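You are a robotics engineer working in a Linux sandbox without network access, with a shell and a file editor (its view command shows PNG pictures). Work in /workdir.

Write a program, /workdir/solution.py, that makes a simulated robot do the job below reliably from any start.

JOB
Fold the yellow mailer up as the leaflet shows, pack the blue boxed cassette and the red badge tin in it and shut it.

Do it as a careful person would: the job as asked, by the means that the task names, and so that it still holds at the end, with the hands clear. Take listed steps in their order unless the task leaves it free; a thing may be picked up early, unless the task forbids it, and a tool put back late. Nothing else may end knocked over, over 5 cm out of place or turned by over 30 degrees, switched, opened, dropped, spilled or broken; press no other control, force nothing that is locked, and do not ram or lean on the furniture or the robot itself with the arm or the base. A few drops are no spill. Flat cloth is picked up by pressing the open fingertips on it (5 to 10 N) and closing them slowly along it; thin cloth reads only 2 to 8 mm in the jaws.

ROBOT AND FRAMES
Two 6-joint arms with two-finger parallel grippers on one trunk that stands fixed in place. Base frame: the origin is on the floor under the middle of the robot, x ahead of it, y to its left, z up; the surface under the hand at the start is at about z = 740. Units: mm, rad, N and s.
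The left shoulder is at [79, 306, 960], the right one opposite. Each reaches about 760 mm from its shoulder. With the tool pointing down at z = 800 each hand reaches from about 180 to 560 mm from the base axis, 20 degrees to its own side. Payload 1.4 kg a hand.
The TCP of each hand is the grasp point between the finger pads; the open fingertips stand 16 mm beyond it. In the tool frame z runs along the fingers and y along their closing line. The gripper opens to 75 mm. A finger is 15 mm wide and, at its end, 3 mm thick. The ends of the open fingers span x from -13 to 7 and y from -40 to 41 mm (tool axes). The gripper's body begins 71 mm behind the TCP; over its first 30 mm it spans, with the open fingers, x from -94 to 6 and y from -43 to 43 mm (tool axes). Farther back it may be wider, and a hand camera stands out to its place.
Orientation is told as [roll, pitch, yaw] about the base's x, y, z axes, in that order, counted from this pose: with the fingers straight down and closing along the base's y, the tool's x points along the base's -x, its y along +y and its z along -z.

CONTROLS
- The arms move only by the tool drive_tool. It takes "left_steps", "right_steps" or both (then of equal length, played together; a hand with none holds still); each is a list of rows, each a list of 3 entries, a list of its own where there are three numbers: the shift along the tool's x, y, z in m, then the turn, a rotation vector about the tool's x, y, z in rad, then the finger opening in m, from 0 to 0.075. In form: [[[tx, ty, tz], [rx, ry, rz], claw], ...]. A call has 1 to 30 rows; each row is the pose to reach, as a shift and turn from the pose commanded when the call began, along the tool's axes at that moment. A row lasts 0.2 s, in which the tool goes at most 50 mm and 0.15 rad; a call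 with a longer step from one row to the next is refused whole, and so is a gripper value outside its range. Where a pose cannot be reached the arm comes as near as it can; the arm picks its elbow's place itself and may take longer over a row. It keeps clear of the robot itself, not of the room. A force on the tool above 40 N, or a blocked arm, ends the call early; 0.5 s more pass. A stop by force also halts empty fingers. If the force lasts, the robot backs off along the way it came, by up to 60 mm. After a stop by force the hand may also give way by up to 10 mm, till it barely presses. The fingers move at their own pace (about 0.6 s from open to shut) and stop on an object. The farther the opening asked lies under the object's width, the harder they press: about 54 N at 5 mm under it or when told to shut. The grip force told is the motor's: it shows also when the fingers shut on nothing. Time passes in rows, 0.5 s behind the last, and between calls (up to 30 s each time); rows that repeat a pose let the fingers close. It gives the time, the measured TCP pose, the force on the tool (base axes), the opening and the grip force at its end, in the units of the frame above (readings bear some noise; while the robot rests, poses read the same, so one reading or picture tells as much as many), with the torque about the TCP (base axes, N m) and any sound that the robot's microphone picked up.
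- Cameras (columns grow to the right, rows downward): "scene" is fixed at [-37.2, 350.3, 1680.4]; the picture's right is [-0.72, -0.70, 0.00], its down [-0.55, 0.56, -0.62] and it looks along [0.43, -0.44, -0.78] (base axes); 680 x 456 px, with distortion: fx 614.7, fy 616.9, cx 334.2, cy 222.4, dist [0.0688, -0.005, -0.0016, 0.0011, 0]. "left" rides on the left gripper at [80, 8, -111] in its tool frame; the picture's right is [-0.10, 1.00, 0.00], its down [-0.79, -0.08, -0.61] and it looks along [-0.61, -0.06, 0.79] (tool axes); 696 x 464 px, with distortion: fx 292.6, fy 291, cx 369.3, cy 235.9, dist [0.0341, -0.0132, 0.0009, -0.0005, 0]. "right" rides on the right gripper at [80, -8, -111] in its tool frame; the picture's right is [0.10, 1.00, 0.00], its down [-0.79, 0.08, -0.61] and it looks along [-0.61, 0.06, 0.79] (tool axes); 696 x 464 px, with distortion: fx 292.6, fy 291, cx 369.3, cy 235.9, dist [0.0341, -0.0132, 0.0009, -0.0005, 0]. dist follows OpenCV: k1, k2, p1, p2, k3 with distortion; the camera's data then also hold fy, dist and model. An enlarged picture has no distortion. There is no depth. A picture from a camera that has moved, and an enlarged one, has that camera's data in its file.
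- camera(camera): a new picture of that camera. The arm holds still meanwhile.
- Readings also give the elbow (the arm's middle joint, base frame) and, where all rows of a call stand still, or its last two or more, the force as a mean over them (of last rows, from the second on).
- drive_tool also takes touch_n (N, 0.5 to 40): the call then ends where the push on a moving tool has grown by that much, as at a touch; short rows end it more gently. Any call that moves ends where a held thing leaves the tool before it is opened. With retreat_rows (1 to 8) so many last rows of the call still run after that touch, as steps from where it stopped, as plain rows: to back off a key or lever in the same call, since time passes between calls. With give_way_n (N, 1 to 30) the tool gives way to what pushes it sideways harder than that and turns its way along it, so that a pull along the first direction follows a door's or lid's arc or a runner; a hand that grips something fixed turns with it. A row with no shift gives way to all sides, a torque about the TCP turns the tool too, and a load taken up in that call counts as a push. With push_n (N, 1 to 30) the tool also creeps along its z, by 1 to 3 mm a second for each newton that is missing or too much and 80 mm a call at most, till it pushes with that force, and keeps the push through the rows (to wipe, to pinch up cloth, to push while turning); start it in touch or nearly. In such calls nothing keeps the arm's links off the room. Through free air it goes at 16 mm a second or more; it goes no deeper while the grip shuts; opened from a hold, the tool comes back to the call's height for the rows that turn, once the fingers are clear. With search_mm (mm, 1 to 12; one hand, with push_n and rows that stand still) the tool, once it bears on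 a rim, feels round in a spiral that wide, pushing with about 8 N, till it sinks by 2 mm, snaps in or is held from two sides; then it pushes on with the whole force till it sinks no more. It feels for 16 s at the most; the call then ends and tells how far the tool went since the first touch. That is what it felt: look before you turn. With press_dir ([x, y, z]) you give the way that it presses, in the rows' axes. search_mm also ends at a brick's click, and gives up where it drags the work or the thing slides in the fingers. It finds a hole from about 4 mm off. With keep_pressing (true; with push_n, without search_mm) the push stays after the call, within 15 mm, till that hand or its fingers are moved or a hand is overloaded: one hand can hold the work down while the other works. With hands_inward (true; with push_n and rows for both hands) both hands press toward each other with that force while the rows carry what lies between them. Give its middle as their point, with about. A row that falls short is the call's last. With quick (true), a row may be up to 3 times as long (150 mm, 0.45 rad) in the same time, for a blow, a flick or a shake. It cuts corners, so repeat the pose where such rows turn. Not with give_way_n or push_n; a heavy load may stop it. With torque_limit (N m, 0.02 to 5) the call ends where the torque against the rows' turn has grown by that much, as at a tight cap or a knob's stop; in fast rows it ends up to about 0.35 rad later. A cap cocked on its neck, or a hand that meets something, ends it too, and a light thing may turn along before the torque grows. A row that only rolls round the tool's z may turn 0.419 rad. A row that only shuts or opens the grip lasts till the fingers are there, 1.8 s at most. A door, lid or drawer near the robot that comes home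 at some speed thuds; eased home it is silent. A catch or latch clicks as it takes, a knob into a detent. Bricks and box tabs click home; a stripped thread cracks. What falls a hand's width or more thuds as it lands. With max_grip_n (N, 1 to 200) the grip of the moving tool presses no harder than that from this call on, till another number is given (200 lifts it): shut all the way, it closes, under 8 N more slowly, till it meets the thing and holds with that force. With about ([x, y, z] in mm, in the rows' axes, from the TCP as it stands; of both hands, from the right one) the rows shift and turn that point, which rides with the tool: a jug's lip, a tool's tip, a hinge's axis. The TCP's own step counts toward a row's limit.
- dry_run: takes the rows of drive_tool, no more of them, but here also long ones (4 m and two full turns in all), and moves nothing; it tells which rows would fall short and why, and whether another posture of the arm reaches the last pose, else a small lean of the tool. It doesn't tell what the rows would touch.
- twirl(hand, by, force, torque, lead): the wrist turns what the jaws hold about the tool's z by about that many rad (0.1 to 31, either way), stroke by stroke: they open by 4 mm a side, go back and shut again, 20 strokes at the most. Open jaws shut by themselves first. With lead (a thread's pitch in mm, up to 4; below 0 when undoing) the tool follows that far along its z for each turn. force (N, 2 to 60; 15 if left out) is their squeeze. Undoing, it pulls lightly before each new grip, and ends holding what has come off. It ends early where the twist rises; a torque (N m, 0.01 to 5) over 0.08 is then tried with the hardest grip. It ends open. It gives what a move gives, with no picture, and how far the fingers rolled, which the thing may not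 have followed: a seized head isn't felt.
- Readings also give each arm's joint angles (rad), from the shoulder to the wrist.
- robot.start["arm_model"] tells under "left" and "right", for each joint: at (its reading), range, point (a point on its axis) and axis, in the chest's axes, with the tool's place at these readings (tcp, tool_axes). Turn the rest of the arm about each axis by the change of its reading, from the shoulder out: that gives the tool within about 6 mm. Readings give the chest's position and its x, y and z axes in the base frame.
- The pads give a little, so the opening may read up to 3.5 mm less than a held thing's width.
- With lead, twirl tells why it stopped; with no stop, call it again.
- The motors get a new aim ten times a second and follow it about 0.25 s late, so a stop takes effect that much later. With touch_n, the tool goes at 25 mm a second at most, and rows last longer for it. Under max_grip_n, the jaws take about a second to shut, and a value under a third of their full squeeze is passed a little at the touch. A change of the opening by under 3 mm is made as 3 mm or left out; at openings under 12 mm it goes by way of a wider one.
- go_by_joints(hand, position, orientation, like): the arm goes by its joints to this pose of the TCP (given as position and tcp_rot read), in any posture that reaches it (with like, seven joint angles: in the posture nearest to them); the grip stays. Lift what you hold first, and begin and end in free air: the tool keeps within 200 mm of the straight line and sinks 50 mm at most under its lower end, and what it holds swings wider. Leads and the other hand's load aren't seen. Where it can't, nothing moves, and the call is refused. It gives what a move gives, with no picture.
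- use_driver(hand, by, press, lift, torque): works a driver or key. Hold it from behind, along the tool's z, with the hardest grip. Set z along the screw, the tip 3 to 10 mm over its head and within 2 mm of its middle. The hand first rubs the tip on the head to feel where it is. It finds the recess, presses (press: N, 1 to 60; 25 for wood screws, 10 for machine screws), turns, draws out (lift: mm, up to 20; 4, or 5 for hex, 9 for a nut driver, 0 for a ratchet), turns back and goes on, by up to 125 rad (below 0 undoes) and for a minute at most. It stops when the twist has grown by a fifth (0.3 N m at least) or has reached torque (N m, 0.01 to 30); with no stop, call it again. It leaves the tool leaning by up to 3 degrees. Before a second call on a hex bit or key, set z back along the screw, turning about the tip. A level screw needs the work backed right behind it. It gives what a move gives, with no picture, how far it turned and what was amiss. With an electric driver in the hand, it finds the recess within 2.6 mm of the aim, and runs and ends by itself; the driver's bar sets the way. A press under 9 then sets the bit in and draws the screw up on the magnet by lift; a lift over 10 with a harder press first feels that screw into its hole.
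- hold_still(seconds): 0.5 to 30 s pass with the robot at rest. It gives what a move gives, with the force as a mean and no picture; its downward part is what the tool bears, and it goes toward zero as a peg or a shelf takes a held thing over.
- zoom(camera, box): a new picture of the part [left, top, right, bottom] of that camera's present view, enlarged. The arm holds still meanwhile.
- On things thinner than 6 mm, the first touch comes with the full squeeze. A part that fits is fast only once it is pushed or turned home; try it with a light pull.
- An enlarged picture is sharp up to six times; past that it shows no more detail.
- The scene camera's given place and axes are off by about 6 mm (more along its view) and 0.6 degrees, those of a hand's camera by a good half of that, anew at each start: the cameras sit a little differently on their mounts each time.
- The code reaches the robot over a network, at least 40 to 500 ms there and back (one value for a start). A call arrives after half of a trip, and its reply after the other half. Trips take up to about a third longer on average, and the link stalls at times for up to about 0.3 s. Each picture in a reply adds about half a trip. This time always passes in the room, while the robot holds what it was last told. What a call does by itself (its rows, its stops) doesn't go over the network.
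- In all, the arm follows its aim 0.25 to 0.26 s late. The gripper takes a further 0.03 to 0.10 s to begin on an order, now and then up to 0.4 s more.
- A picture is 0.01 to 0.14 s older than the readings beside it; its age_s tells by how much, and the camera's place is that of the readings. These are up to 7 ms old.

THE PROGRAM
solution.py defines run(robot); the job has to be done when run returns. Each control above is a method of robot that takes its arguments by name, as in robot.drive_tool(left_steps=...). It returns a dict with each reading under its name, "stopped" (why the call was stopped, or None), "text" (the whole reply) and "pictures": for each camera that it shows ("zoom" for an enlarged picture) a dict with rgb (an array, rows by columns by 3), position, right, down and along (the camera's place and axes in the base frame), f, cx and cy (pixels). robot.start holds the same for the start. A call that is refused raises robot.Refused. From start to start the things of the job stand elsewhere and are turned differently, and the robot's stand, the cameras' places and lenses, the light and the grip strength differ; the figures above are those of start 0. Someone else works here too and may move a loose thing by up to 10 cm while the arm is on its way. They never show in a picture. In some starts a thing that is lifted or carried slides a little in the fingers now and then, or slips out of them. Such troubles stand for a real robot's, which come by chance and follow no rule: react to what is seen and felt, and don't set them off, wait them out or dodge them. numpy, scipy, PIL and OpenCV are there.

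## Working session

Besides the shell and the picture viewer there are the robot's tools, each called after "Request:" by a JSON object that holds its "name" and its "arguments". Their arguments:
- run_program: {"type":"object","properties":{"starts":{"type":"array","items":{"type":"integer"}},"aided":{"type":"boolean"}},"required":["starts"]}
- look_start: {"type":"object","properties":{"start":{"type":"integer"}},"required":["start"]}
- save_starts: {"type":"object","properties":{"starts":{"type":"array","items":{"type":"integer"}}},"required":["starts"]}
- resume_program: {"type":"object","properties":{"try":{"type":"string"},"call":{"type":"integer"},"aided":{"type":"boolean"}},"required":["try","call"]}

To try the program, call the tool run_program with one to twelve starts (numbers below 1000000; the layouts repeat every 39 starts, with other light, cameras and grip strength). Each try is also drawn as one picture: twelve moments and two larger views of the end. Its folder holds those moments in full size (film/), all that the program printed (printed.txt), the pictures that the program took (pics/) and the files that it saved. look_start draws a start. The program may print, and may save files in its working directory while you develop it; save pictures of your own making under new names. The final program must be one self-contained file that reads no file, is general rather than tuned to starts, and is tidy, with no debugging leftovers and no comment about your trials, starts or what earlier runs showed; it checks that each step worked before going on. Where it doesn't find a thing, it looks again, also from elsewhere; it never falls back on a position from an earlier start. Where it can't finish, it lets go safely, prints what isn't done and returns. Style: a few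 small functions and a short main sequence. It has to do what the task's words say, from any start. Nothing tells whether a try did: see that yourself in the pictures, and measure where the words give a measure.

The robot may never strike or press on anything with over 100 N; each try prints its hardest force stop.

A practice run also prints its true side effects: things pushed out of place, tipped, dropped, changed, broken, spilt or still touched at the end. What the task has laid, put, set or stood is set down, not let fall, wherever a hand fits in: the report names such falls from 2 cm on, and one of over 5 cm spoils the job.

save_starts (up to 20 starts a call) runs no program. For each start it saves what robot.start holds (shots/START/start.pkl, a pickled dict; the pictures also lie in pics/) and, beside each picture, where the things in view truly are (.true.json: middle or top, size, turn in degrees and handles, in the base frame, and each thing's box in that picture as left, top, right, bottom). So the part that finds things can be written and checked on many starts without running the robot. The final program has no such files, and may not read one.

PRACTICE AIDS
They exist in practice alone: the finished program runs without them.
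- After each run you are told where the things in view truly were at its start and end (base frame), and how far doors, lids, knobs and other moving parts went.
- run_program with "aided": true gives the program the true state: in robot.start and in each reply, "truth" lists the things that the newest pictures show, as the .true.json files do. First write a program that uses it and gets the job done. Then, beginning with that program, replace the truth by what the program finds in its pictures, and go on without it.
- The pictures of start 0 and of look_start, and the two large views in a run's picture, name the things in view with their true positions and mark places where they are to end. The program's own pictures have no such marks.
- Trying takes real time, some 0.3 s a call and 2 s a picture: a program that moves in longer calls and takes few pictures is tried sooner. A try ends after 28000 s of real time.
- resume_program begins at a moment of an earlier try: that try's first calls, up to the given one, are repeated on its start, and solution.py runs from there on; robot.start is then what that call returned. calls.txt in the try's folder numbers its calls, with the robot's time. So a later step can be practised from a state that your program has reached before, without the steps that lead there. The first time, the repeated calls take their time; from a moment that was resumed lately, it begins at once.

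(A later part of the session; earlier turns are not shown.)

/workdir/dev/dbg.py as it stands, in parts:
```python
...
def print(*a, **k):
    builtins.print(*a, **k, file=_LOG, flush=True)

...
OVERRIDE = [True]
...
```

```bash
cd /workdir; ./lg | cut -c1-260 | sed "s/('blue.*//" | grep -v backer | tail -50; grep -n -i "click\|sound" runs/055_start1/calls.txt | head
```

```text
runs/055_start1
resumed ('049_start1', 523) 0.4013495221715324
[525] fit1 r found [242 325] box [379.2  -2.3 -88.3] err [-7.8  8.7  1.7] tilt 0 lid -26/-27 wingR 99/101 outerR 90/90 topR 90/90 innerR 90/89 front earL 90/90 back earL 90/90 wingL 88/88 outerL 90/90 topL 87/87 innerL 91/93
[530] fit2 l found [232 323] box [375.2  -5.5 -89.1] err [-8.8  5.5  0.9] tilt 0 front 89/90 back 89/90 lid -27/-27 back earR 90/90 wingR 97/101 outerR 90/90 topR 90/90 innerR 90/89 back earL 90/90 wingL 88/88 outerL 90/90 innerL 91/93
[535] track l tips [114. -18. 211. 134. -39. 232.] aim-pose [-4. -0. -2.] F [ 7. -6.  4.] gap 35.8 lid=-29 tuck=29 wingR=101 [('yell', [383.0, -11.0, 741.0], -91.0, 0), 
[537] track l tips [100. -18. 210. 120. -40. 231.] aim-pose [-6.  0. -6.] F [ 6. -5.  5.] gap 35.8 lid=-29 tuck=43 wingR=101 [('yell', [383.0, -11.0, 741.0], -91.0, 0), 
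[539] track l tips [ 89. -19. 203. 108. -40. 224.] aim-pose [-8.  1. -9.] F [ 6. -5.  5.] gap 35.8 lid=-31 tuck=61 wingR=101 [('yell', [383.0, -11.0, 741.0], -91.0, 0), 
[541] track l tips [ 74. -18. 188.  94. -40. 209.] aim-pose [-6.  1. -6.] F [ 5. -6.  5.] gap 35.8 lid=-31 tuck=85 wingR=101 wingL=88 [('yell', [383.0, -11.0, 742.0], -91.0, 0), 
[543] track l tips [ 67. -18. 177.  87. -40. 198.] aim-pose [-5.  1. -4.] F [ 6. -6.  4.] gap 35.8 lid=-30 tuck=99 wingR=101 wingL=88 [('yell', [383.0, -11.0, 741.0], -91.0, 0), 
[545] track l tips [ 57. -17. 178.  84. -39. 202.] aim-pose [-6.  0. -8.] F [-1.  2.  2.] gap 42.6 lid=-24 tuck=97 wingR=101 wingL=88 [('yell', [383.0, -11.0, 741.0], -91.0, 0), 
[547] track l tips [ 45. -17. 172.  79. -39. 199.] aim-pose [-6. -0. -8.] F [-2.  4.  2.] gap 48.3 lid=-18 tuck=101 wingR=101 wingL=88 [('yell', [383.0, -11.0, 741.0], -91.0, 0), 
[549] track l tips [ 35. -17. 166.  77. -37. 195.] aim-pose [-7. -1. -8.] F [-5.  8.  1.] gap 55.0 lid=-13 tuck=106 wingR=101 wingL=88 [('yell', [383.0, -11.0, 741.0], -91.0, 0), 
[551] track l tips [ 25. -17. 159.  78. -32. 181.] aim-pose [-7. -1. -5.] F [-5.  8.  2.] gap 59.2 lid=-7 tuck=113 wingR=101 wingL=88 [('yell', [383.0, -10.0, 741.0], -91.0, 0), 
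[553] track l tips [  5. -18. 153.  69. -26. 165.] aim-pose [-4. -1. -4.] F [-6.  8.  0.] gap 66.2 lid=5 tuck=110 wingR=101 wingL=88 [('yell', [383.0, -10.0, 741.0], -91.0, 0), 
[555] track l tips [ -4. -18. 150.  68. -18. 148.] aim-pose [-2. -1. -3.] F [-9.  8. -0.] gap 72.0 lid=12 tuck=107 wingR=101 wingL=88 [('yell', [383.0, -10.0, 741.0], -91.0, 0), 
[557] track l tips [-16. -17. 143.  48. -17. 139.] aim-pose [ 5. -2.  1.] F [ 8. -8.  3.] gap 63.4 lid=18 tuck=107 wingR=101 wingL=88 [('yell', [383.0, -10.0, 741.0], -91.0, 0), 
[559] track l tips [-17. -17. 140.  37. -18. 138.] aim-pose [ 7. -3.  1.] F [ 8. -8.  3.] gap 54.4 lid=20 tuck=108 wingR=101 wingL=88 [('yell', [384.0, -10.0, 741.0], -91.0, 0), 
[561] track l tips [-19. -17. 136.  26. -18. 134.] aim-pose [ 5. -3.  1.] F [ 7. -7.  3.] gap 45.4 lid=21 tuck=111 wingR=101 wingL=88 [('yell', [384.0, -10.0, 741.0], -91.0, 0), 
[563] track l tips [-24. -18. 128.  20. -18. 129.] aim-pose [ 5. -3. -0.] F [ 4. -5.  4.] gap 44.8 lid=26 tuck=112 wingR=101 wingL=88 [('yell', [384.0, -10.0, 741.0], -91.0, 0), 
[565] track l tips [-29. -17. 118.  16. -18. 122.] aim-pose [ 3. -3.  0.] F [ 4. -5.  4.] gap 44.8 lid=32 tuck=116 wingR=101 wingL=88 [('yell', [384.0, -10.0, 741.0], -91.0, 0), 
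[567] track l tips [-33. -17. 110.  12. -18. 117.] aim-pose [ 3. -3. -1.] F [ 4. -5.  6.] gap 45.1 lid=38 tuck=116 wingR=101 wingL=88 [('yell', [384.0, -10.0, 741.0], -91.0, 0), 
   [568] drive_tool: stopped in row 3 (left hand): the held thing left the tool; the commanded pose is now the measured one | 
[570] track l tips [-37. -17. 100.   7. -17. 108.] aim-pose [ 4. -4. -0.] F [-0. -4.  3.] gap 45.1 lid=47 tuck=116 wingR=101 wingL=88 [('yell', [384.0, -11.0, 741.0], -91.0, 0), 
[572] track l tips [-39. -17.  92.   5. -18. 101.] aim-pose [ 4. -4.  0.] F [ 3. -4.  5.] gap 44.8 lid=54 tuck=116 wingR=101 wingL=88 [('yell', [385.0, -11.0, 741.0], -90.0, 0), 
[574] track l tips [-42. -17.  83.   2. -18.  94.] aim-pose [ 6. -5.  1.] F [ 1. -4.  5.] gap 45.1 lid=62 tuck=114 wingR=101 wingL=88 [('yell', [385.0, -11.0, 741.0], -90.0, 0), 
[576] track l tips [-43. -17.  77.   1. -18.  88.] aim-pose [ 7. -5.  1.] F [ 1. -5.  4.] gap 45.1 lid=68 tuck=114 wingR=101 wingL=88 [('yell', [386.0, -11.0, 741.0], -90.0, 0), 
[578] track l tips [-44. -17.  70.  -1. -18.  82.] aim-pose [ 9. -5.  1.] F [-2. -2.  6.] gap 45.1 lid=75 tuck=112 wingR=101 wingL=88 [('yell', [386.0, -11.0, 742.0], -90.0, 0), 
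[580] free l tips [-66. -22.  86.   4. -22.  90.] aim-pose [-10.   4.  -4.] F [-3.  4.  2.] gap 70.1 lid=63 tuck=104 wingR=101 wingL=88 [('yell', [382.0, -12.0, 741.0], -90.0, 0), 
[582] low l tips [-73. -22.  71.  -3. -23.  73.] aim-pose [-6.  4. -4.] F [1. 0. 6.] gap 70.1 lid=82 tuck=96 wingR=101 wingL=89 [('yell', [382.0, -12.0, 741.0], -90.0, 0), 
[584] shut l tips [-73. -21.  60.  -3. -21.  62.] aim-pose [-7.  3.  6.] F [-2.  1. 14.] gap 70.1 lid=92 tuck=88 wingR=101 wingL=89 [('yell', [382.0, -12.0, 741.0], -90.0, 0), 
[587] up l tips [-80. -16. 107. -10. -16. 113.] aim-pose [ 0. -0.  0.] F [-1.  1. -1.] gap 70.1 lid=92 tuck=88 wingR=101 wingL=89 [('yell', [382.0, -12.0, 741.0], -90.0, 0), 
[591] fit3 lr found [393 634] box [371.7  -3.4 -89.3] err [-10.3   8.6   0.7] tilt 0 front 89/89 back 89/91 lid 86/92! tuck 86/88 wingR 97/101 outerR 90/90 topR 91/90 innerR 90/89 back earL 90/90 wingL 88/89 outerL 90/90 topL 87/87 innerL 91/93
[593] end l tips [-32. 148. 176. -29. 213. 140.] aim-pose [-3. -2.  2.] F [ 6. -0. -0.] gap 74.9 lid=92 tuck=88 wingR=101 wingL=89 [('yell', [382.0, -12.0, 741.0], -90.0, 0), 
```

View /workdir/runs/055_start1/film.png

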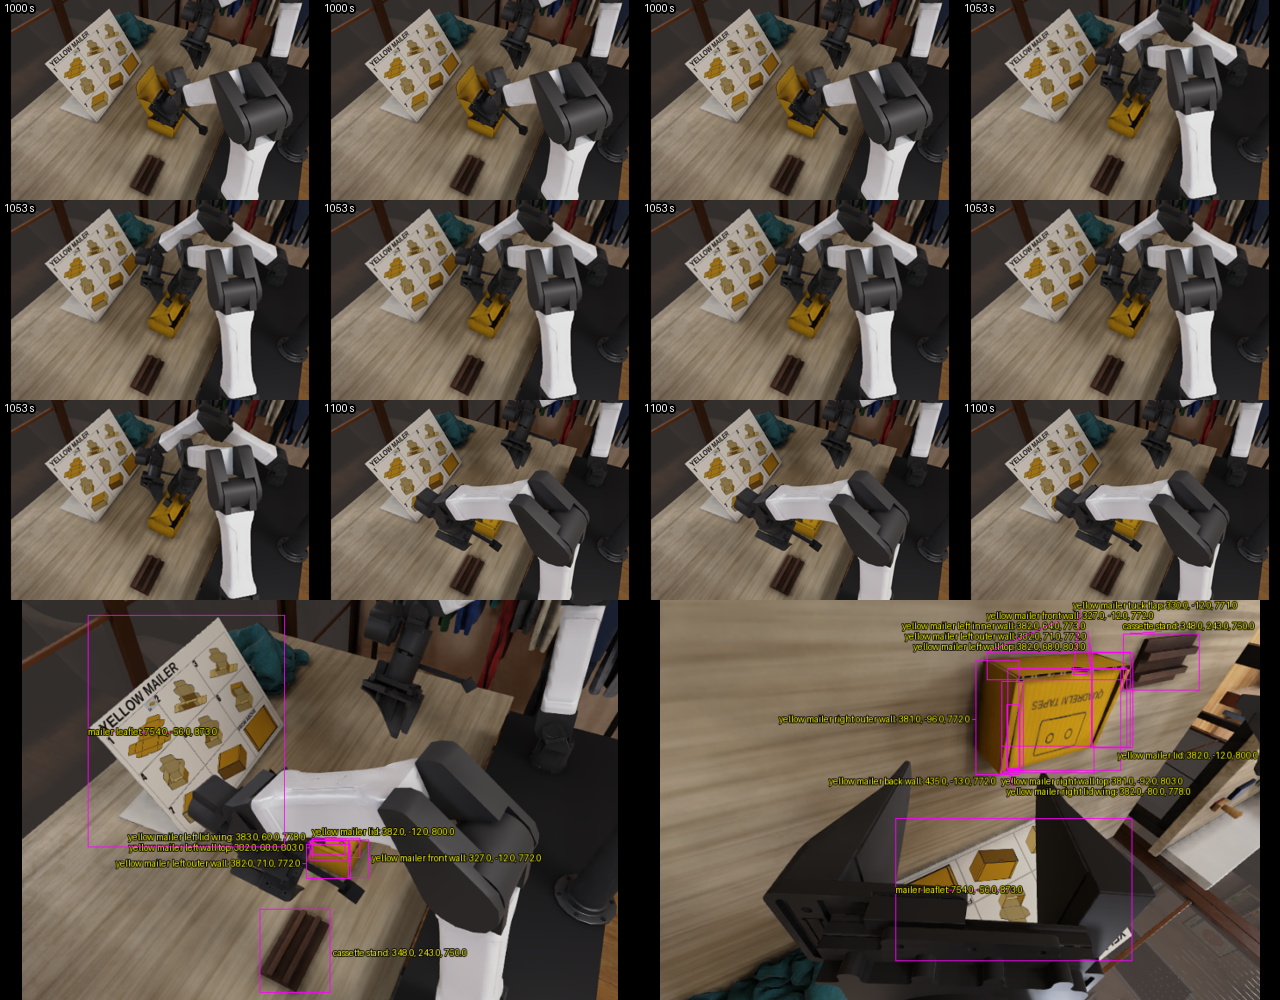

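```bash
cd /workdir
mkdir -p bak; cp -r dev bak/dev_055; cat dev/b_vision.py; cat dev/off.py; cat build.sh; nproc; free -g
```

```text
# ---------------------------------------------------------------- pictures

class View:
    """A picture, its lens, and where the robot says that it was taken."""

    def __init__(self, camera, picture, joints, gaps):
        self.camera, self.joints, self.gaps = camera, joints, gaps
        self.told = frame(np.transpose([picture[k] for k in ('right', 'down', 'along')]), picture['position'])
        self.focal = np.array([picture['f'], picture.get('fy') or picture['f']])
        self.centre = np.array([picture['cx'], picture['cy']])
        self.dist = np.array(picture['dist'] if 'dist' in picture else np.zeros(5), float)
        self.rgb = cv2.GaussianBlur(picture['rgb'].astype(np.float32), (0, 0), 0.7)
        self.size = np.array(self.rgb.shape[1::-1])
        red, green, blue = np.moveaxis(self.rgb, 2, 0)
        self.coloured = {'tin': (red - green > 0.27 * (red + green + 30)) & (green - blue < 0.25 * (red - green)),
                         'cassette': blue - np.maximum(red, green) > 0.25 * (blue + 15)}
        self.glow = green - blue
        self.yellow = self.glow / (green + blue + 15)

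    def project(self, pose, points):
        """Pixels of points; those behind or far beside the camera land outside the picture."""
        p = carry(inv(pose), points)
        x, y = np.moveaxis(np.clip(p[..., :2] / np.maximum(p[..., 2:], 1e-3), -2, 2), -1, 0)
        k1, k2, p1, p2, k3 = self.dist
        r2 = np.minimum(x * x + y * y, 3)
        gain = 1 + r2 * (k1 + r2 * (k2 + r2 * k3))
        return self.centre + self.focal * np.stack([x * gain + 2 * p1 * x * y + p2 * (r2 + 2 * x * x),
                                                    y * gain + 2 * p2 * x * y + p1 * (r2 + 2 * y * y)], -1)

    def shows(self, pixels, margin=3):
        return ((pixels > margin) & (pixels < self.size - 1 - margin)).all(-1)


def sample(image, pixels):
    return map_coordinates(image, [pixels[..., 1], pixels[..., 0]], order=1, mode='nearest')


def hidden_by_card(frames, eye, points, owner):
    hidden = np.zeros(len(points), bool)
    for k, t in enumerate(frames.values()):
        start, ends = carry(inv(t), eye), carry(inv(t), points)
        with np.errstate(divide='ignore', invalid='ignore'):
            part = start[2] / (start[2] - ends[:, 2])
            hit = start + part[:, None] * (ends - start)
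            ahead = (part > 0) & ((1 - part) * np.linalg.norm(ends - start, axis=1) > 2)
        hidden |= ahead & (panel_at(hit) == k) & (owner != k)
    return hidden


def visible_edges(frames, eye):
    """Samples on the edges that bound the card as seen from eye: flat points, normals, panels."""
    side = np.array([np.sign(carry(inv(t), eye)[2]) for t in frames.values()])
    crease = EDGE_BEYOND >= 0
    keep = ~crease | (side[EDGE_OWNER] != side[EDGE_BEYOND])
    points = EDGE_POINTS + HALF_CARD * (side[EDGE_OWNER, None] * Z + 0.7 * crease[:, None] * EDGE_NORMALS)
    stack = np.array(list(frames.values()))[EDGE_OWNER]
    world = place(stack, points)
    facing = abs(np.sum(stack[:, :3, 2] * (world - eye), 1)) / np.linalg.norm(world - eye, axis=1)
    keep &= (facing > 0.12) & ~hidden_by_card(frames, eye, place(stack, points - 2 * EDGE_NORMALS), EDGE_OWNER)
    keep &= ~hidden_by_card(frames, eye, world, EDGE_OWNER)
    return points[keep], EDGE_NORMALS[keep], EDGE_OWNER[keep]


def place(stack, points):
    return np.einsum('nij,nj->ni', stack[:, :3, :3], points) + stack[:, :3, 3]


def edge_strength(view, pixels, normals, steps):
    """How much the card seems to end at each of so many steps along the normals (0 to about 1)."""
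    line = pixels[:, None] + normals[:, None] * np.arange(steps[0] - 2, steps[-1] + 2.1, 0.5)[:, None]
    yellow, glow = sample(view.yellow, line), sample(view.glow, line)
    drop = (glow[:, 3:-5] - glow[:, 5:-3]) / (glow[:, :-8].clip(0) + 10) + yellow[:, 3:-5] - yellow[:, 5:-3]
    return drop * np.clip((yellow[:, :-8] - 0.3) / 0.15, 0, 1)


def find_edges(view, pixels, normals, reach):
    """Offsets along the normals to the card's edges within reach, and which of them were found."""
    steps = np.arange(-np.ceil(reach.max()), np.ceil(reach.max()) + 0.1, 0.5)
    strength = edge_strength(view, pixels, normals, steps)
    best = np.argmax(np.minimum(strength, 0.35 + 0.2 * strength) * np.clip(1 - 0.5 * (steps / reach[:, None]) ** 2, 0, 1), 1)
    best = np.clip(best, 1, len(steps) - 2)
    a, b, c = (strength[np.arange(len(best)), best + i] for i in (-1, 0, 1))
    offsets = steps[best] + 0.5 * np.clip(0.5 * (a - c) / np.minimum(a - 2 * b + c, -1e-6), -1, 1)
    return offsets, (b > 0.1) & (abs(offsets) < reach)


# ---------------------------------------------------------------- what is known of the scene

class World:
    """Mean and covariance of the mailer's pose and folds, the joints' errors and the cameras' errors."""

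    BOX, FOLDS, SCENE = slice(0, 3), slice(3, 19), slice(43, 49)
    OFFSETS = {'left': slice(19, 25), 'right': slice(31, 37)}
    MOUNTS = {'left': slice(25, 31), 'right': slice(37, 43), 'scene': SCENE}
    JITTER = np.array([1.0, 1.0, 1.0, 0.3, 0.3, 0.3])

    def __init__(self, start):
        self.chains = {h: Chain(start['arm_model'][h], np.array(start['chest position'])) for h in self.OFFSETS}
        self.lens = {h: inv(read_pose(start, h)) @ View(h, start['pictures'][h], None, None).told for h in self.chains}
        arm = [0.8, 0.6, 0.6, 1.8, 1.8, 1.8, 3, 3, 3.5, 0.35, 0.35, 0.35]
        self.x = np.zeros(49)
        self.cov = np.diag(np.r_[15, 15, 4, [0.2] * 16, arm, arm, 5, 5, 8, 0.6, 0.6, 0.6] ** 2)

    def box(self, x=None):
        x = self.x if x is None else x
        return shift(x[0], x[1], TABLE + HALF_CARD) @ turn(Z, x[2])

    def panels(self, x=None):
        return folded(self.box(x), (self.x if x is None else x)[self.FOLDS])

    def angle(self, name):
        return self.x[2 + NAMES.index(name)]

    def doubt(self, index, spread, value=None):
        """Something may have changed by about spread, or is now near value."""
        self.cov[index, index] += np.square(spread)
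        if value is not None:
            self.x[index] = value

    def expect(self, name, angle, spread):
        self.doubt(2 + NAMES.index(name), spread, angle)

    def tool(self, hand, joints, x=None):
        """Where a tool truly is at these readings."""
        return self.chains[hand].pose(joints + (self.x if x is None else x)[self.OFFSETS[hand]])

    def camera(self, view, x=None):
        x = self.x if x is None else x
        mount = twist(x[self.MOUNTS[view.camera]])
        if view.camera == 'scene':
            return view.told @ mount
        return self.tool(view.camera, view.joints[view.camera], x) @ self.lens[view.camera] @ mount

    def hand_mask(self, view):
        """Where in the picture the hands and forearms are."""
        mask = np.zeros(view.size[::-1], np.uint8)
        pose = self.camera(view)
        for hand, chain in self.chains.items():
            tool = self.tool(hand, view.joints[hand])
            pieces = [carry(tool, p) for p in hand_hulls(view.gaps[hand])[:4 if hand == view.camera else 6]]
            if hand != view.camera:
                joints = [carry(t, p) for t, p in zip(chain.links(view.joints[hand]), chain.points)]
                ball = 45 * np.r_[np.eye(3), -np.eye(3)]
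                pieces += [np.r_[a + ball, b + ball] for a, b in zip(joints[1:4], joints[2:5])]
            for piece in pieces:
                piece = np.concatenate([piece + part * (piece[:, None] - piece) for part in (0.25, 0.5)]).reshape(-1, 3)
                piece = piece[carry(inv(pose), piece)[:, 2] > 15]
                if len(piece):
                    cv2.fillConvexPoly(mask, cv2.convexHull(view.project(pose, piece).astype(np.int32)), 1)
        return cv2.dilate(mask, np.ones((9, 9), np.uint8))

    def edges(self, view, mask, x, pose):
        """Visible edge samples: flat points, their panels, their pixels and their normals there."""
        frames = self.panels(x)
        points, normals, owner = visible_edges(frames, pose[:3, 3])
        stack = np.array(list(frames.values()))[owner]
        pixels, out, along = (view.project(pose, place(stack, points + d))
                              for d in (0, normals / 2, np.cross(Z, normals) / 2))
        across = (along - pixels) @ [[0, 1], [-1, 0]]
        across *= (np.sign(np.sum(across * (out - pixels), 1)) / (np.linalg.norm(across, axis=1) + 1e-9))[:, None]
        keep = view.shows(pixels) & (sample(mask, pixels) == 0)
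        return points[keep], owner[keep], pixels[keep], across[keep]

    def slopes(self, view, x, pose, points, owner):
        """How the pixels of these samples move with the state and with the picture's own jitter."""
        frames = self.panels(x)
        world = place(np.array(list(frames.values()))[owner], points)
        pixels = view.project(pose, world)
        jac = np.zeros((len(points), 2, len(x) + 6))
        for i in range(19):
            nudged = np.array(list(self.panels(x + 0.1 * (np.arange(len(x)) == i)).values()))
            jac[..., i] = (view.project(pose, place(nudged[owner], points)) - pixels) / 0.1
        for i in range(6):
            jac[..., len(x) + i] = (view.project(pose @ twist(0.1 * np.eye(6)[i]), world) - pixels) / 0.1
        before = inv(self.camera(view, x))
        for i in np.r_[self.MOUNTS[view.camera], self.OFFSETS.get(view.camera, slice(0))]:
            move = before @ self.camera(view, x + 0.1 * (np.arange(len(x)) == i))
            jac[..., i] = jac[..., len(x):] @ np.r_[move[:3, 3], rotvec(move)] / 0.1
        return jac

    def fit(self, views):
        """Corrects the state by the card's edges in these pictures. Gives the share of edges found, by panel."""
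        n = len(self.x)
        prior = np.r_[self.x, np.zeros(6 * len(views))]
        cov = np.diag(np.r_[np.zeros(n), np.tile(self.JITTER, len(views)) ** 2])
        cov[:n, :n] = self.cov
        state, stiffness, masks = prior.copy(), np.linalg.inv(cov), [self.hand_mask(v) for v in views]
        for narrowing in (1, 1, 0.7, 0.5, 0.3, 0.2, 0.1, 0.05, 0, 0):
            rows, offsets, reaches, noises, owners, hits = [], [], [], [], [], []
            for k, view in enumerate(views):
                own = slice(n + 6 * k, n + 6 * k + 6)
                pose = self.camera(view, state[:n]) @ twist(state[own])
                points, owner, pixels, across = self.edges(view, masks[k], state[:n], pose)
                if not len(points):
                    continue
                slope = np.einsum('ni,nij->nj', across, self.slopes(view, state[:n], pose, points, owner))
                jac = np.zeros((len(points), len(state)))
                jac[:, :n], jac[:, own] = slope[:, :n], slope[:, n:]
                scale = np.linalg.norm(slope[:, n:n + 2], axis=1)
                reach = np.clip(3 * narrowing * np.sqrt(np.sum(jac @ cov * jac, 1)), 2 + scale, 50)
                offset, hit = find_edges(view, pixels, across, reach)
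                for part, values in zip((rows, offsets, reaches, noises, owners, hits),
                                        (jac, offset, reach, 1 + scale, owner, hit)):
                    part.append(values)
            if not rows:
                return {}
            jac, offset, reach, noise, owner, hit = map(np.concatenate, (rows, offsets, reaches, noises, owners, hits))
            step = np.zeros(len(state))
            for tolerance in (1, 0.5, 0.3, 0.3, 0.3):
                weight = hit / (1 + ((offset - jac @ step) / (tolerance * reach)) ** 2) ** 2
                weight /= noise ** 2 + (0.5 * reach * (narrowing > 0)) ** 2
                information = stiffness + jac.T * weight @ jac
                step = np.linalg.solve(information, jac.T * weight @ offset - stiffness @ (state - prior))
            state += step
        self.x, self.cov = state[:n], np.linalg.inv(information)[:n, :n]
        good = hit & (abs(offset - jac @ step) < 0.7 * noise)
        return {NAMES[k]: (good[owner == k].sum(), (owner == k).sum()) for k in np.unique(owner)}

    def locate(self, views):
        """Fits the pictures; where that fails, seeks the mailer farther off. Gives the edges found, by panel."""
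        before = self.x.copy(), self.cov.copy()
        for reach, turned in ((0, 0), (120, 40)):
            if reach:
                self.search(views, reach, turned)
            found = self.fit(views)
            good, total = np.sum([(0, 0), *found.values()], 0)
            if good > max(0.5 * total, 30):
                return found
            self.x, self.cov = before[0].copy(), before[1].copy()
        return {}

    def search(self, views, reach, turned):
        """Seeks the mailer's place within reach (mm, degrees) by where the pictures are yellow."""
        frames = folded(shift(z=TABLE + HALF_CARD), self.x[self.FOLDS])
        points = place(np.array(list(frames.values()))[panel_at(CARD_POINTS)], CARD_POINTS)
        maps = []
        for view in views:
            pose = self.camera(view)
            votes = np.where(view.yellow > 0.3, 1.0, -1.0) * (self.hand_mask(view) == 0)
            votes[[0, -1]] = votes[:, [0, -1]] = 0
            maps.append((view, pose, cv2.blur(votes, (5, 5))))
        best = self.x[:3]
        for spans, steps in (((reach, reach, turned), (20, 20, 10)), ((20, 20, 10), (5, 5, 2.5))):
            xs, ys, yaws = (b + np.arange(-(a // s), a // s + 1) * s for b, a, s in zip(best, spans, steps))
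            places = np.array([(x, y, 0) for x in xs for y in ys])
            scores = np.array([sum(sample(votes, view.project(pose, places[:, None] + carry(turn(Z, yaw), points))).sum(1)
                                   for view, pose, votes in maps) for yaw in yaws])
            i, k = np.unravel_index(scores.argmax(), scores.shape)
            best = np.r_[places[k, :2], yaws[i]]
        self.cov[:3], self.cov[:, :3] = 0, 0
        self.doubt(np.arange(3), (10, 10, 3), best)

    def fit_fingertips(self, view):
        """Corrects a hand camera's mount by where it sees the open fingertips. Tells whether it saw both."""
        tips = np.array([(6.5, s * (view.gaps[view.camera] / 2 + 1.5), 15.3) for s in (-1, 1)])
        mount = self.MOUNTS[view.camera]

        def pixels(x):
            return view.project(self.lens[view.camera] @ twist(x[mount]), tips).ravel()
        seen = [fingertip(view, guess) for guess in pixels(self.x).reshape(2, 2)]
        if any(p is None for p in seen):
            return False
        return self.correct(pixels, np.ravel(seen), 0.7)

    def touched(self, hand, joints, gap, height):
        """Corrects an arm's errors by the height at which its fingertips bear on something."""
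        ends = np.concatenate([finger[:4] for finger in hand_hulls(gap)[:2]])
        self.correct(lambda x: carry(self.tool(hand, joints, x), ends)[:, 2].min(keepdims=True), height, 0.8)

    def correct(self, predict, seen, noise):
        """Takes in a measurement unless it is implausible."""
        now = predict(self.x)
        jac = np.transpose([(predict(self.x + 0.1 * e) - now) / 0.1 for e in np.eye(len(self.x))])
        error, spread = seen - now, jac @ self.cov @ jac.T + noise ** 2 * np.eye(len(now))
        if error @ np.linalg.solve(spread, error) > 25:
            return False
        gain = self.cov @ jac.T @ np.linalg.inv(spread)
        self.x, self.cov = self.x + gain @ error, self.cov - gain @ jac @ self.cov
        return True


def fingertip(view, guess):
    """The apex of the dark finger that points up the picture near guess, or None."""
    u, v = np.round(guess).astype(int) - 30
    patch = cv2.resize(view.rgb[v:v + 70, u:u + 60, 0], None, fx=4, fy=4, interpolation=cv2.INTER_CUBIC)
    ground, finger = np.median(patch[:60]), np.percentile(patch[-30:], 8)
    _, labels = cv2.connectedComponents((patch < (ground + finger) / 2).astype(np.uint8))
    blob = labels == np.bincount(labels[-1][labels[-1] > 0], minlength=2).argmax()
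    rows, columns = np.nonzero(blob)
    if finger > 0.6 * ground or not len(rows) or not 0 < rows.min() < 230 or not 40 < blob[rows.min() + 40].sum() < 88:
        return None
    return u + columns[rows < rows.min() + 10].mean() / 4 - 0.375, v + rows.min() / 4 - 0.5


# ---------------------------------------------------------------- tin and cassette in pictures

SHAPES = {'tin': {'flat': np.array([(*polar(25, a), z) for a in range(0, 360, 15) for z in (1, 18)])},
          'cassette': {'upright': block((-8.5, 8.5), (-54.5, 54.5), (17, 78)),
                       'flat': block((-35, 35), (-54.5, 54.5), (0, 17))}}


def find_thing(world, view, name, height=TABLE):
    """The best match of a thing's outline with a patch of its colour: overlap, how it lies, and its frame."""
    pose, best = world.camera(view), (0, None, None)
    mask = cv2.morphologyEx(view.coloured[name].astype(np.uint8), cv2.MORPH_CLOSE, np.ones((7, 7), np.uint8))
    for contour in cv2.findContours(mask, cv2.RETR_EXTERNAL, cv2.CHAIN_APPROX_SIMPLE)[0]:
        patch = cv2.convexHull(contour).astype(np.float32)
        ray = pose[:3, :3] @ np.r_[(patch.mean((0, 1)) - view.centre) / view.focal, 1]
        for posture, shape in SHAPES[name].items():
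            guess = pose[:3, 3] + ray * (height + shape[:, 2].mean() - pose[2, 3]) / min(ray[2], -0.01)
            if cv2.contourArea(contour) < 60 or not (170 < guess[0] < 720 and abs(guess[1]) < 750):
                continue

            def mismatch(p):
                pixels = view.project(pose, carry(shift(p[0], p[1], height) @ turn(Z, p[2]), shape))
                outline = cv2.convexHull(pixels.astype(np.float32))
                common = cv2.intersectConvexConvex(outline, patch)[0]
                return -common / (cv2.contourArea(outline) + cv2.contourArea(patch) - common)
            first = np.array(min(((*guess[:2], yaw) for yaw in range(-90, 90, 15)), key=mismatch))
            fit = minimize(mismatch, first, method='Nelder-Mead', tol=0.05,
                           options={'initial_simplex': first + 8 * np.eye(4, 3, -1)})
            if -fit.fun > best[0]:
                best = -fit.fun, posture, shift(*fit.x[:2], height) @ turn(Z, fit.x[2] if name == 'cassette' else 0)
    return best
"""offline helpers: exec the dev modules, load a start"""
import pickle, sys
for f in ('a_geom','b_vision','c_rig'):
    exec(open(f'/workdir/dev/{f}.py').read())
np.set_printoptions(suppress=True, precision=1, linewidth=220)
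def load(k): return pickle.load(open(f'/workdir/shots/{k}/start.pkl','rb'))
def lean_dir(x=0, y=0): return unit((np.tan(np.radians(x)), np.tan(np.radians(y)), -1))
def moves(run):
    out=[]
    with open(f'/workdir/runs/{run}/moves.pkl','rb') as f:
        while True:
            try: out.append(pickle.load(f))
            except EOFError: return out
def jacobian(ch,q):
    links=ch.links(q); now=links[-1]@ch.tool
    axes=np.array([t[:3,:3]@a for t,a in zip(links,ch.axes)])
    arms=now[:3,3]-np.array([carry(t,p) for t,p in zip(links,ch.points)])
    return np.hstack([np.cross(axes,arms)/1000,axes]).T
def states(run):
    out={}
    with open(f'/workdir/runs/{run}/states.pkl','rb') as f:
        while True:
            try: n,w,r=pickle.load(f); out[n]=(w,r)
            except EOFError: return out
def world(run,n):
    W=World(pickle.load(open(f'/workdir/runs/{run}/start.pkl','rb'))); W.__dict__.update(states(run)[n][0]); return W
def show(run,calls,hand=None,local=False):
    for m in moves(run):
        if m['n'] in calls:
            W=world(run,m['n']-1)
            B=inv(W.box()@turn(Z,-90*np.round(W.x[2]/90))) if local else shift(z=-740)
            for h in ([hand] if hand else m['moved']):
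                P=B@W.tool(h,m['joints'][h]); A=B@W.tool(h,m['command'][h]); g=m['raw'][h+'_finger_gap']/2
                print(m['n'],h[0],'tips',carry(P,[(1.5,-g,TIP),(1.5,g,TIP)]).ravel(),'aim-pose',carry(A,(0,0,TIP))-carry(P,(0,0,TIP)),rotvec(A@inv(P)),'F',np.array(m['raw'][h+'_ft_force']),'T',(np.array(m['raw'][h+'_ft_torque'])*100).round(),m['out'] or '')
def fitdata(run,k):
    d,args,x,truth=pickle.load(open(f'/workdir/runs/{run}/fit{k:03d}.pkl','rb'))
    W=World(pickle.load(open(f'/workdir/runs/{run}/start.pkl','rb'))); ch=W.chains; W.__dict__.update(d); W.chains=ch
    return W,[View(*a) for a in args],truth
#!/bin/bash
# usage: build.sh main.py  -> solution.py (development build with dbg.py)
cd /workdir; cat dev/a_geom.py dev/b_vision.py dev/c_rig.py dev/d_fold.py dev/e_pack.py dev/dbg.py "$@" > solution.py; python3 -c "import ast;ast.parse(open('solution.py').read())"
2
               total        used        free      shared  buff/cache   available
Mem:               3           0           3           0           0           3
Swap:              0           0           0
```

```bash
cd /workdir; ls runs/*/fit*.pkl | wc -l; du -sh runs; for r in runs/02[4-9]* runs/0[3-5]*; do [ -f $r/log.txt ] && grep -H "found" $r/log.txt | grep -E '!|OVERRIDE' | sed 's/runs.//; s/.log.txt//' | python3 -c "
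import sys,re
for l in sys.stdin:
    h=l.split(' box ')[0]; print(h, ' '.join(re.findall(r'(?:front ear|back ear|\w+)[LR]? -?\d+/-?\d+!|OVERRIDE',l)))
"; done | cut -c1-170 | head -90; cat runs/0*/log.txt | grep -c found
```

```text
405
1.7G	runs
027_start0:[240] fit29 lr found 0 back 83/15! lid -5/84! tuck 29/-3! wingL 0/-7!
027_start0:[263] fit32 lr found 0 back 83/16! lid -5/86! wingR -0/-5!
027_start0:[286] fit35 lr found 0 back 83/18! lid -5/87! tuck -5/-18!
027_start0:[311] fit38 lr found 0 back 83/19! lid -5/87! tuck -15/-20!
027_start1:[182] fit23 lr found 0 OVERRIDE back 83/10! lid -5/84! tuck 29/8! wingR -0/-7! wingL 0/-10!
027_start1:[205] fit26 lr found 0 back 83/17! lid -5/85! tuck 8/-19!
027_start1:[228] fit29 lr found 0 back 83/19! lid -5/86!
027_start1:[252] fit32 lr found 0 back 83/20! lid -5/86!
027_start6:[198] fit24 lr found 0 back 83/16! lid -5/82! tuck 15/-18!
027_start6:[220] fit27 lr found 0 back 83/17! lid -5/84! tuck -15/-20! wingL 0/-4!
027_start6:[241] fit30 lr found 0 back 83/18! lid -5/85!
027_start6:[262] fit33 lr found 0 back 83/19! lid -5/86!
028_start1:[182] fit3 lr found 0 OVERRIDE back 83/14! lid -5/18!
028_start1:[202] fit5 lr found [308 506] tuck 34/30! back earR -0/-30! back earL -0/-30!
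028_start1:[208] fit6 l found [ 94 131] back 85/75! tuck 29/71! back earR -30/-23! back earL -30/-23!
028_start1:[222] fit7 lr found [236 400] tuck 70/62! front earR 0/-14! front earL 0/-14!
029_start0:[240] fit3 lr found 0 OVERRIDE back 83/-0! lid -5/21!
029_start0:[261] fit6 lr found 0 OVERRIDE lid -5/74! tuck 30/-4!
029_start0:[269] fit8 l found 0 front 25/34! back 83/0!
029_start0:[283] fit9 lr found [297 410] tuck 1/-4! front earR 0/-24! front earL 0/-24!
030_start1:[209] fit4 lr found [320 419] back earR -15/-27!
030_start1:[217] fit6 l found [133 191] back 83/112! lid -23/-15!
030_start1:[231] fit8 lr found 0 OVERRIDE front 84/25! back 112/84! front earR -15/-0! front earL -15/-0!
030_start1:[256] fit11 lr found 0 OVERRIDE front 84/24! back 84/77! lid -15/-20! front earR -15/-0! front earL -15/-0!
030_start1:[281] fit13 lr found [373 466] front earR -15/-6! back earL -27/-22!
030_start1:[312] fit16 r found [145 245] front 78/73! front earR 82/72!
030_start1:[327] fit18 l found 0 front earL 83/73!
030_start1:[335] fit20 l found 0 back 75/69! front earL 73/65!
031_start1:[186] fit2 lr found [283 376] back earR -15/-24!
031_start1:[232] fit6 r found [135 256] front 83/79! back 85/79!
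031_start1:[241] fit7 r found [164 245] front earR 83/71!
031_start1:[263] fit9 l found [150 223] front earL 75/57!
031_start1:[286] fit11 r found 0 front 89/76! back 89/73! front earR 90/85! back earR 90/85! outerR 90/8! innerR 90/41!
031_start1:[308] fit13 l found 0 front 89/75! back 89/74! topR 90/60! front earL 90/74! topL 90/18! innerL 90/66!
034_start1:[308] fit3 r found 0 front 88/81! front earR 90/85! back earR 90/85! outerR 90/51! topR 90/28! innerR 90/71!
034_start1:[336] fit5 l found 0 front 81/86! front earR 85/93! topR 28/32! innerR 71/89! front earL 90/58! back earL 90/83! outerL 90/1! innerL 90/49!
035_start1:[187] fit2 lr found [289 375] back earR -15/-26!
035_start1:[240] fit7 l found [152 254] back 86/81! front earL 87/7!
036_start1:[294] fit3 r found 0 back 73/93! back earL 87/92!
036_start1:[315] fit5 r found 0 OVERRIDE front earR 90/85! topR 90/32! innerR 90/71! back earL 92/101!
037_start1:[280] fit1 r found [132 252] back 74/67!
037_start1:[290] fit2 l found [160 232] front 78/92! front earR 83/98!
037_start1:[298] fit3 l found [211 307] front earR 98/103!
037_start1:[304] fit4 lr found [525 838] front earR 103/85!
037_start1:[320] fit5 r found [201 350] back 91/68! back earL 91/86!
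038_start1:[345] fit3 r found 0 topR 90/39! innerR 90/65!
043_start1:[349] fit3 r found 0 front earR 90/85! topR 90/38! innerR 90/62! back earL 91/86!
043_start1:[360] fit5 l found 0 OVERRIDE front 88/71! front earR 85/70! back earR 90/81! outerR 90/31! topR 38/11! innerR 62/79!
043_start1:[387] fit7 l found 0 OVERRIDE front 88/71! back 88/82! outerR 31/-0! topR 11/0! innerR 79/94! topL 90/47! innerL 90/44!
043_start1:[393] fit9 lr found 0 outerR -0/12! topR 0/16! innerR 94/61! outerL 90/9!
045_start1:[354] fit2 r found 0 back earR 90/85! topR 90/46! innerR 90/27! back earL 91/86!
045_start1:[363] fit4 l found 0 OVERRIDE front 88/72! front earR 90/77! outerR 90/35! topR 46/17! innerR 27/89!
045_start1:[390] fit6 l found 0 OVERRIDE front 88/72! topR 17/8! innerR 89/84! outerL 90/19! topL 90/1! innerL 90/26!
045_start1:[396] fit8 lr found 0 outerR 35/30! topR 8/27! innerR 84/53!
046_start1:[355] fit2 r found 0 innerR 90/109! back earL 91/86!
046_start1:[364] fit3 l found [246 360] topR 90/73!
047_start1:[357] fit1 r found [154 305] back earL 91/86!
047_start1:[402] fit4 lr found [473 703] topL 91/86!
048_start1:[479] fit7 l found 0 lid -25/-6! wingL 92/1!
048_start1:[497] fit8 l found [207 354] wingL 92/1!
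048_start1:[526] fit10 r found [149 277] lid 2/8! wingL 99/86!
049_start1:[488] fit7 l found [252 338] OVERRIDE
049_start1:[497] fit8 r found [214 296] wingL 95/88!
049_start1:[519] fit11 r found [203 295] OVERRIDE
049_start1:[532] fit13 l found [237 345] innerR 90/86!
050_start1:[585] fit3 lr found [401 637] lid 86/-25!
051_start1:[586] fit4 lr found [365 603] lid 87/11! tuck 83/55! wingL 88/81!
052_start1:[591] fit4 lr found 0 OVERRIDE tuck 90/67!
053_start1:[593] fit4 lr found [377 627] lid 87/19! tuck 85/55! wingL 88/81!
055_start1:[591] fit3 lr found [393 634] lid 86/92!
283
```

```bash
cd /workdir; cut -c1-210 runs/027_start1/log.txt | sed "s/('blue.*//" | head -70
```

```text
[True, True] [600 667] [370.9 -99.2 -84.2]
[True, True] [588 688] [370.5 -95.5 -85.3]
[True, True] [330 378] [371.  -96.4 -85.3]
[-0.8  0.4  0.1  3.2  0.3 -0.7  2.4 -1.5  2.4  0.2  0.1 -0. ] [ 0.5 -0.1  0.2  0.6  0.5  1.8  1.3  1.3  1.6 -0.4  0.2  0. ]
   shove left [ 368.9 -134.7  744.7] [ 379.5 -138.6  746.3] [ 370.7 -134.9  748.2]
   shove left [ 368.9 -134.7  744.7] [ 373.8 -141.   746.4] [ 360.  -131.   748.2]
   shove left [ 368.9 -134.7  744.7] [ 371.8 -140.   745.7] [ 355.2 -124.7  748.2]
[30] fit4 r found [276 336] box [ 338.7 -147.9  -85.1] err [-6.3  4.1  0.9] tilt 0
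[35] fit5 r found [184 200] box [ 334.1 -147.7  -84.5] err [-9.9  3.3  1.5] tilt 0
[44] pinched r tips [   2. -189.   48.   -2. -157.    5.] aim-pose [1. 9. 8.] F [-1.  3. 14.] gap 54.4 innerR=55 [([337.0, -156.0, 742.0], -83.0, 0)]
[48] fit6 r found [157 165] box [ 330.5 -152.9  -81.9] err [-6.5  3.1  1.1] tilt 0 innerR 23/24
[50] fit7 r found [149 161] box [ 333.2 -148.7  -82.1] err [-3.8  7.3  0.9] tilt 0
[59] pinched r tips [ -4. 155.   5.  -3. 187.  49.] aim-pose [ 4. -8.  7.] F [ 1. -3. 14.] gap 54.4 innerL=55 [([333.0, -154.0, 742.0], -85.0, 0)]
[63] fit8 r found [108 122] box [ 329.2 -145.5  -83.8] err [-4.8  9.5  1.2] tilt 0 innerL 26/25
turn -69.43238213348586 at [103.5 115.4  -1.4]
   shove right [ 415.2 -259.3  740. ] [ 439.9 -251.4  740.9] [ 416.4 -260.   746.5]
   shove right [ 377.8 -266.9  740. ] [ 413.6 -264.4  738.8] [ 354.3 -275.5  746.5]
   shove right [ 339.9 -263.   740. ] [ 371.8 -270.5  738.9] [ 300.  -274.1  746.5]
   shove right [ 304.8 -247.9  740. ] [ 352.9 -264.2  738.8] [ 300.  -251.4  746.5]
   shove right [ 304.8 -247.9  740. ] [ 334.6 -253.9  739.8] [ 300.  -235.1  746.5]
   shove right [ 304.8 -247.9  740. ] [ 323.4 -247.1  740.2] [ 300.  -229.1  746.5]
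[83] fit10 r found [215 224] box [ 315.8  -95.3 -132.6] err [-4.2  3.7  0.4] tilt 0
   shove left [ 397.2 -151.5  744.8] [ 389.5 -154.4  744.6] [ 404.6 -146.   746.4]
   shove left [ 397.2 -151.5  744.8] [ 397.1 -154.4  744. ] [ 412.3 -143.1  746.4]
[88] fit11 r found [199 217] box [ 336.5 -109.  -132.1] err [-6.5  5.   0.9] tilt 0
turn -47.868930192770755 at [-72.  247.5  -1.4]
   shove right [ 539.3 -274.6  740. ] [ 559.3 -262.4  742.7] [ 540.7 -275.2  746.8]
   shove right [ 502.2 -310.3  740. ] [ 524.2 -312.9  741.3] [ 483.5 -323.2  746.8]
   shove right [ 456.6 -334.5  740. ] [ 481.4 -341.6  738.6] [ 415.9 -344.8  746.8]
   shove right [ 456.6 -334.5  740. ] [ 458.3 -344.5  737.7] [ 391.1 -337.7  746.8]
   shove right [ 456.6 -334.5  740. ] [ 452.1 -341.8  737.9] [ 389.5 -327.7  746.8]
[102] fit12 r found [119 165] box [374.9 -89.7 184.6] err [0.9 0.3 0.6] tilt 0 innerL 25/24
[107] fit13 r found [156 170] box [367.7 -84.  185.2] err [-5.3  5.   1.2] tilt 0 innerR 23/23
[115] pinched r tips [-37.  57.   3. -36.  88.  44.] aim-pose [ 2. -5. 12.] F [-0. -3. 12.] gap 51.2 front=5 innerR=23 [([372.0, -78.0, 742.0], -176.0, 0)]
[119] fit14 r found [150 167] box [365.6 -72.4 184.8] err [-6.4  6.6  0.8] tilt 0 front 7/5 innerR 23/23
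[121] fit15 r found [145 168] box [366.6 -70.9 185. ] err [-5.4  8.1  1. ] tilt 0 front 7/5 innerR 23/23
[129] pinched r tips [-38.  57.   4. -36.  91.  49.] aim-pose [ 2. -7.  9.] F [ 1. -5. 15.] gap 56.0 front=56 innerR=23 [([372.0, -75.0, 741.0], -176.0, 0)]
[133] fit16 r found [142 163] box [365.9 -70.4 184.5] err [-7.1  5.6  0.5] tilt 0 front 24/25 innerR 23/23
[135] fit17 r found [148 167] box [365.8 -69.9 184.4] err [-7.2  6.1  0.4] tilt 0 front 24/25
[143] pinched r tips [ -10. -252.   38.  -13. -224.    3.] aim-pose [ 1.  7. 13.] F [-2.  2. 12.] gap 45.4 tuck=6 [([372.0, -87.0, 742.0], -176.0, 0)]
[147] fit18 r found [143 159] box [372.6 -78.9 180.8] err [-11.4   5.1   0.8] tilt 0 front 24/25 tuck 6/6
[149] fit19 r found [154 169] box [373.9 -80.2 180.7] err [-10.1   3.8   0.7] tilt 0 front 24/25 tuck 6/6
[157] pinched r tips [ -11. -256.   44.  -14. -226.    4.] aim-pose [ 3.  9. 10.] F [-1.  2. 15.] gap 50.2 front=25 tuck=61 [([376.0, -89.0, 742.0], -178.0, 0)]
[161] fit20 r found [143 162] box [378.6 -81.6 178.8] err [-10.4   4.4   0.8] tilt 0 front 24/25 tuck 29/29
[167] fit21 r found [239 269] box [380.1 -93.4 177.5] err [-8.9  5.6  0.5] tilt 0 front 24/25 tuck 29/29 innerR 23/23
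   [175] drive_tool: stopped in row 2 (right hand): the force on the tool passed its limit at 43 N (the readings are from after the stop); the commanded pose is now the measured one | 
[176] bent r tips [-35.  -4.  43. -35.  -4.  43.] aim-pose [0. 0. 0.] F [ 5. -7.  5.] gap 0.0 front=24 back=30 lid=145 tuck=3 wingR=-21 wingL=-26 [([390.0, -103.0, 741.0], 177.0, 0)]
[182] fit23 lr found 0 box [380.1 -93.4 177.5] err [-12.9  11.6   5.5] tilt 0 OVERRIDE front 24/24 back 83/10! lid -5/84! tuck 29/8! wingR -0/-7! wingL 0/-10!
[189] fit24 r found [108 143] box [ 385.8 -107.4  172.2] err [-7.2  7.6  1.2] tilt 0 front 24/24 back 8/10 lid 85/84 tuck 8/8 wingR -7/-7 wingL -10/-10
[199] bent r tips [-32.  -8.  29. -32.  -8.  29.] aim-pose [ 11. -13. -18.] F [-8.  3. 16.] gap 0.0 front=24 back=46 lid=144 tuck=-46 wingR=-17 wingL=-22 [([393.0, -117.0, 741.0], 171.0, 0)]
[205] fit26 lr found 0 box [ 385.8 -107.4  172.2] err [-6.2  7.6  1.2] tilt 0 front 24/24 back 83/17! lid -5/85! tuck 8/-19! wingR -7/-8 wingL -10/-10
[212] fit27 r found [118 166] box [ 383.3 -116.8  171.7] err [-6.7  7.2  1.7] tilt 0 front 24/24 back 16/17 lid 87/85 tuck -19/-19 wingR -7/-8 wingL -10/-10
[222] bent r tips [-32.  -9.  29. -32.  -9.  29.] aim-pose [ 10. -12. -17.] F [-9.  1. 17.] gap 0.0 front=24 back=47 lid=144 tuck=-41 wingR=-16 wingL=-20 [([390.0, -126.0, 741.0], 170.0, 0)]
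[228] fit29 lr found 0 box [ 383.3 -116.8  171.7] err [-5.7  8.2  0.7] tilt 0 front 24/24 back 83/19! lid -5/86! tuck -19/-20 wingR -7/-7 wingL -10/-10
[235] fit30 r found [117 168] box [ 380.2 -126.3  170.9] err [-7.8  7.7  0.9] tilt 0 front 24/24 back 18/19 lid 86/85 tuck -20/-20 wingR -7/-7 wingL -10/-10
[246] bent r tips [-31.  -9.  28. -31.  -9.  28.] aim-pose [ 10. -11. -15.] F [-9.  2. 18.] gap 0.0 front=24 back=48 lid=143 tuck=-43 wingR=-15 wingL=-20 [([388.0, -137.0, 741.0], 170.0, 0)]
[252] fit32 lr found 0 box [ 380.2 -126.3  170.9] err [-6.8  8.7  0.9] tilt 0 front 24/24 back 83/20! lid -5/86! tuck -20/-21 wingR -7/-7 wingL -10/-10
FAILED the back does not stay up
```

```bash
cd /workdir; cat montage.py; python3 montage.py /tmp/m.png 2 1 runs/037_start1/fit002.jpg runs/037_start1/fit003.jpg runs/043_start1/fit003.jpg runs/049_start1/fit008.jpg runs/048_start1/fit008.jpg runs/035_start1/fit007.jpg
```

```text
import sys
from PIL import Image, ImageDraw
def montage(files, out, cols=3, scale=1.0, labels=None):
    ims=[Image.open(f).convert('RGB') for f in files]
    w=int(max(i.width for i in ims)*scale); h=int(max(i.height for i in ims)*scale)
    rows=(len(ims)+cols-1)//cols
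    M=Image.new('RGB',(w*cols,h*rows))
    for k,i in enumerate(ims):
        i=i.resize((int(i.width*scale),int(i.height*scale)),Image.LANCZOS)
        d=ImageDraw.Draw(i); d.rectangle([0,0,200,12],fill=(0,0,0)); d.text((2,0),labels[k] if labels else files[k][-34:],fill=(255,255,255))
        M.paste(i,((k%cols)*w,(k//cols)*h))
    M.save(out)
if __name__=='__main__':
    montage(sys.argv[4:],sys.argv[1],int(sys.argv[2]),float(sys.argv[3]))
```

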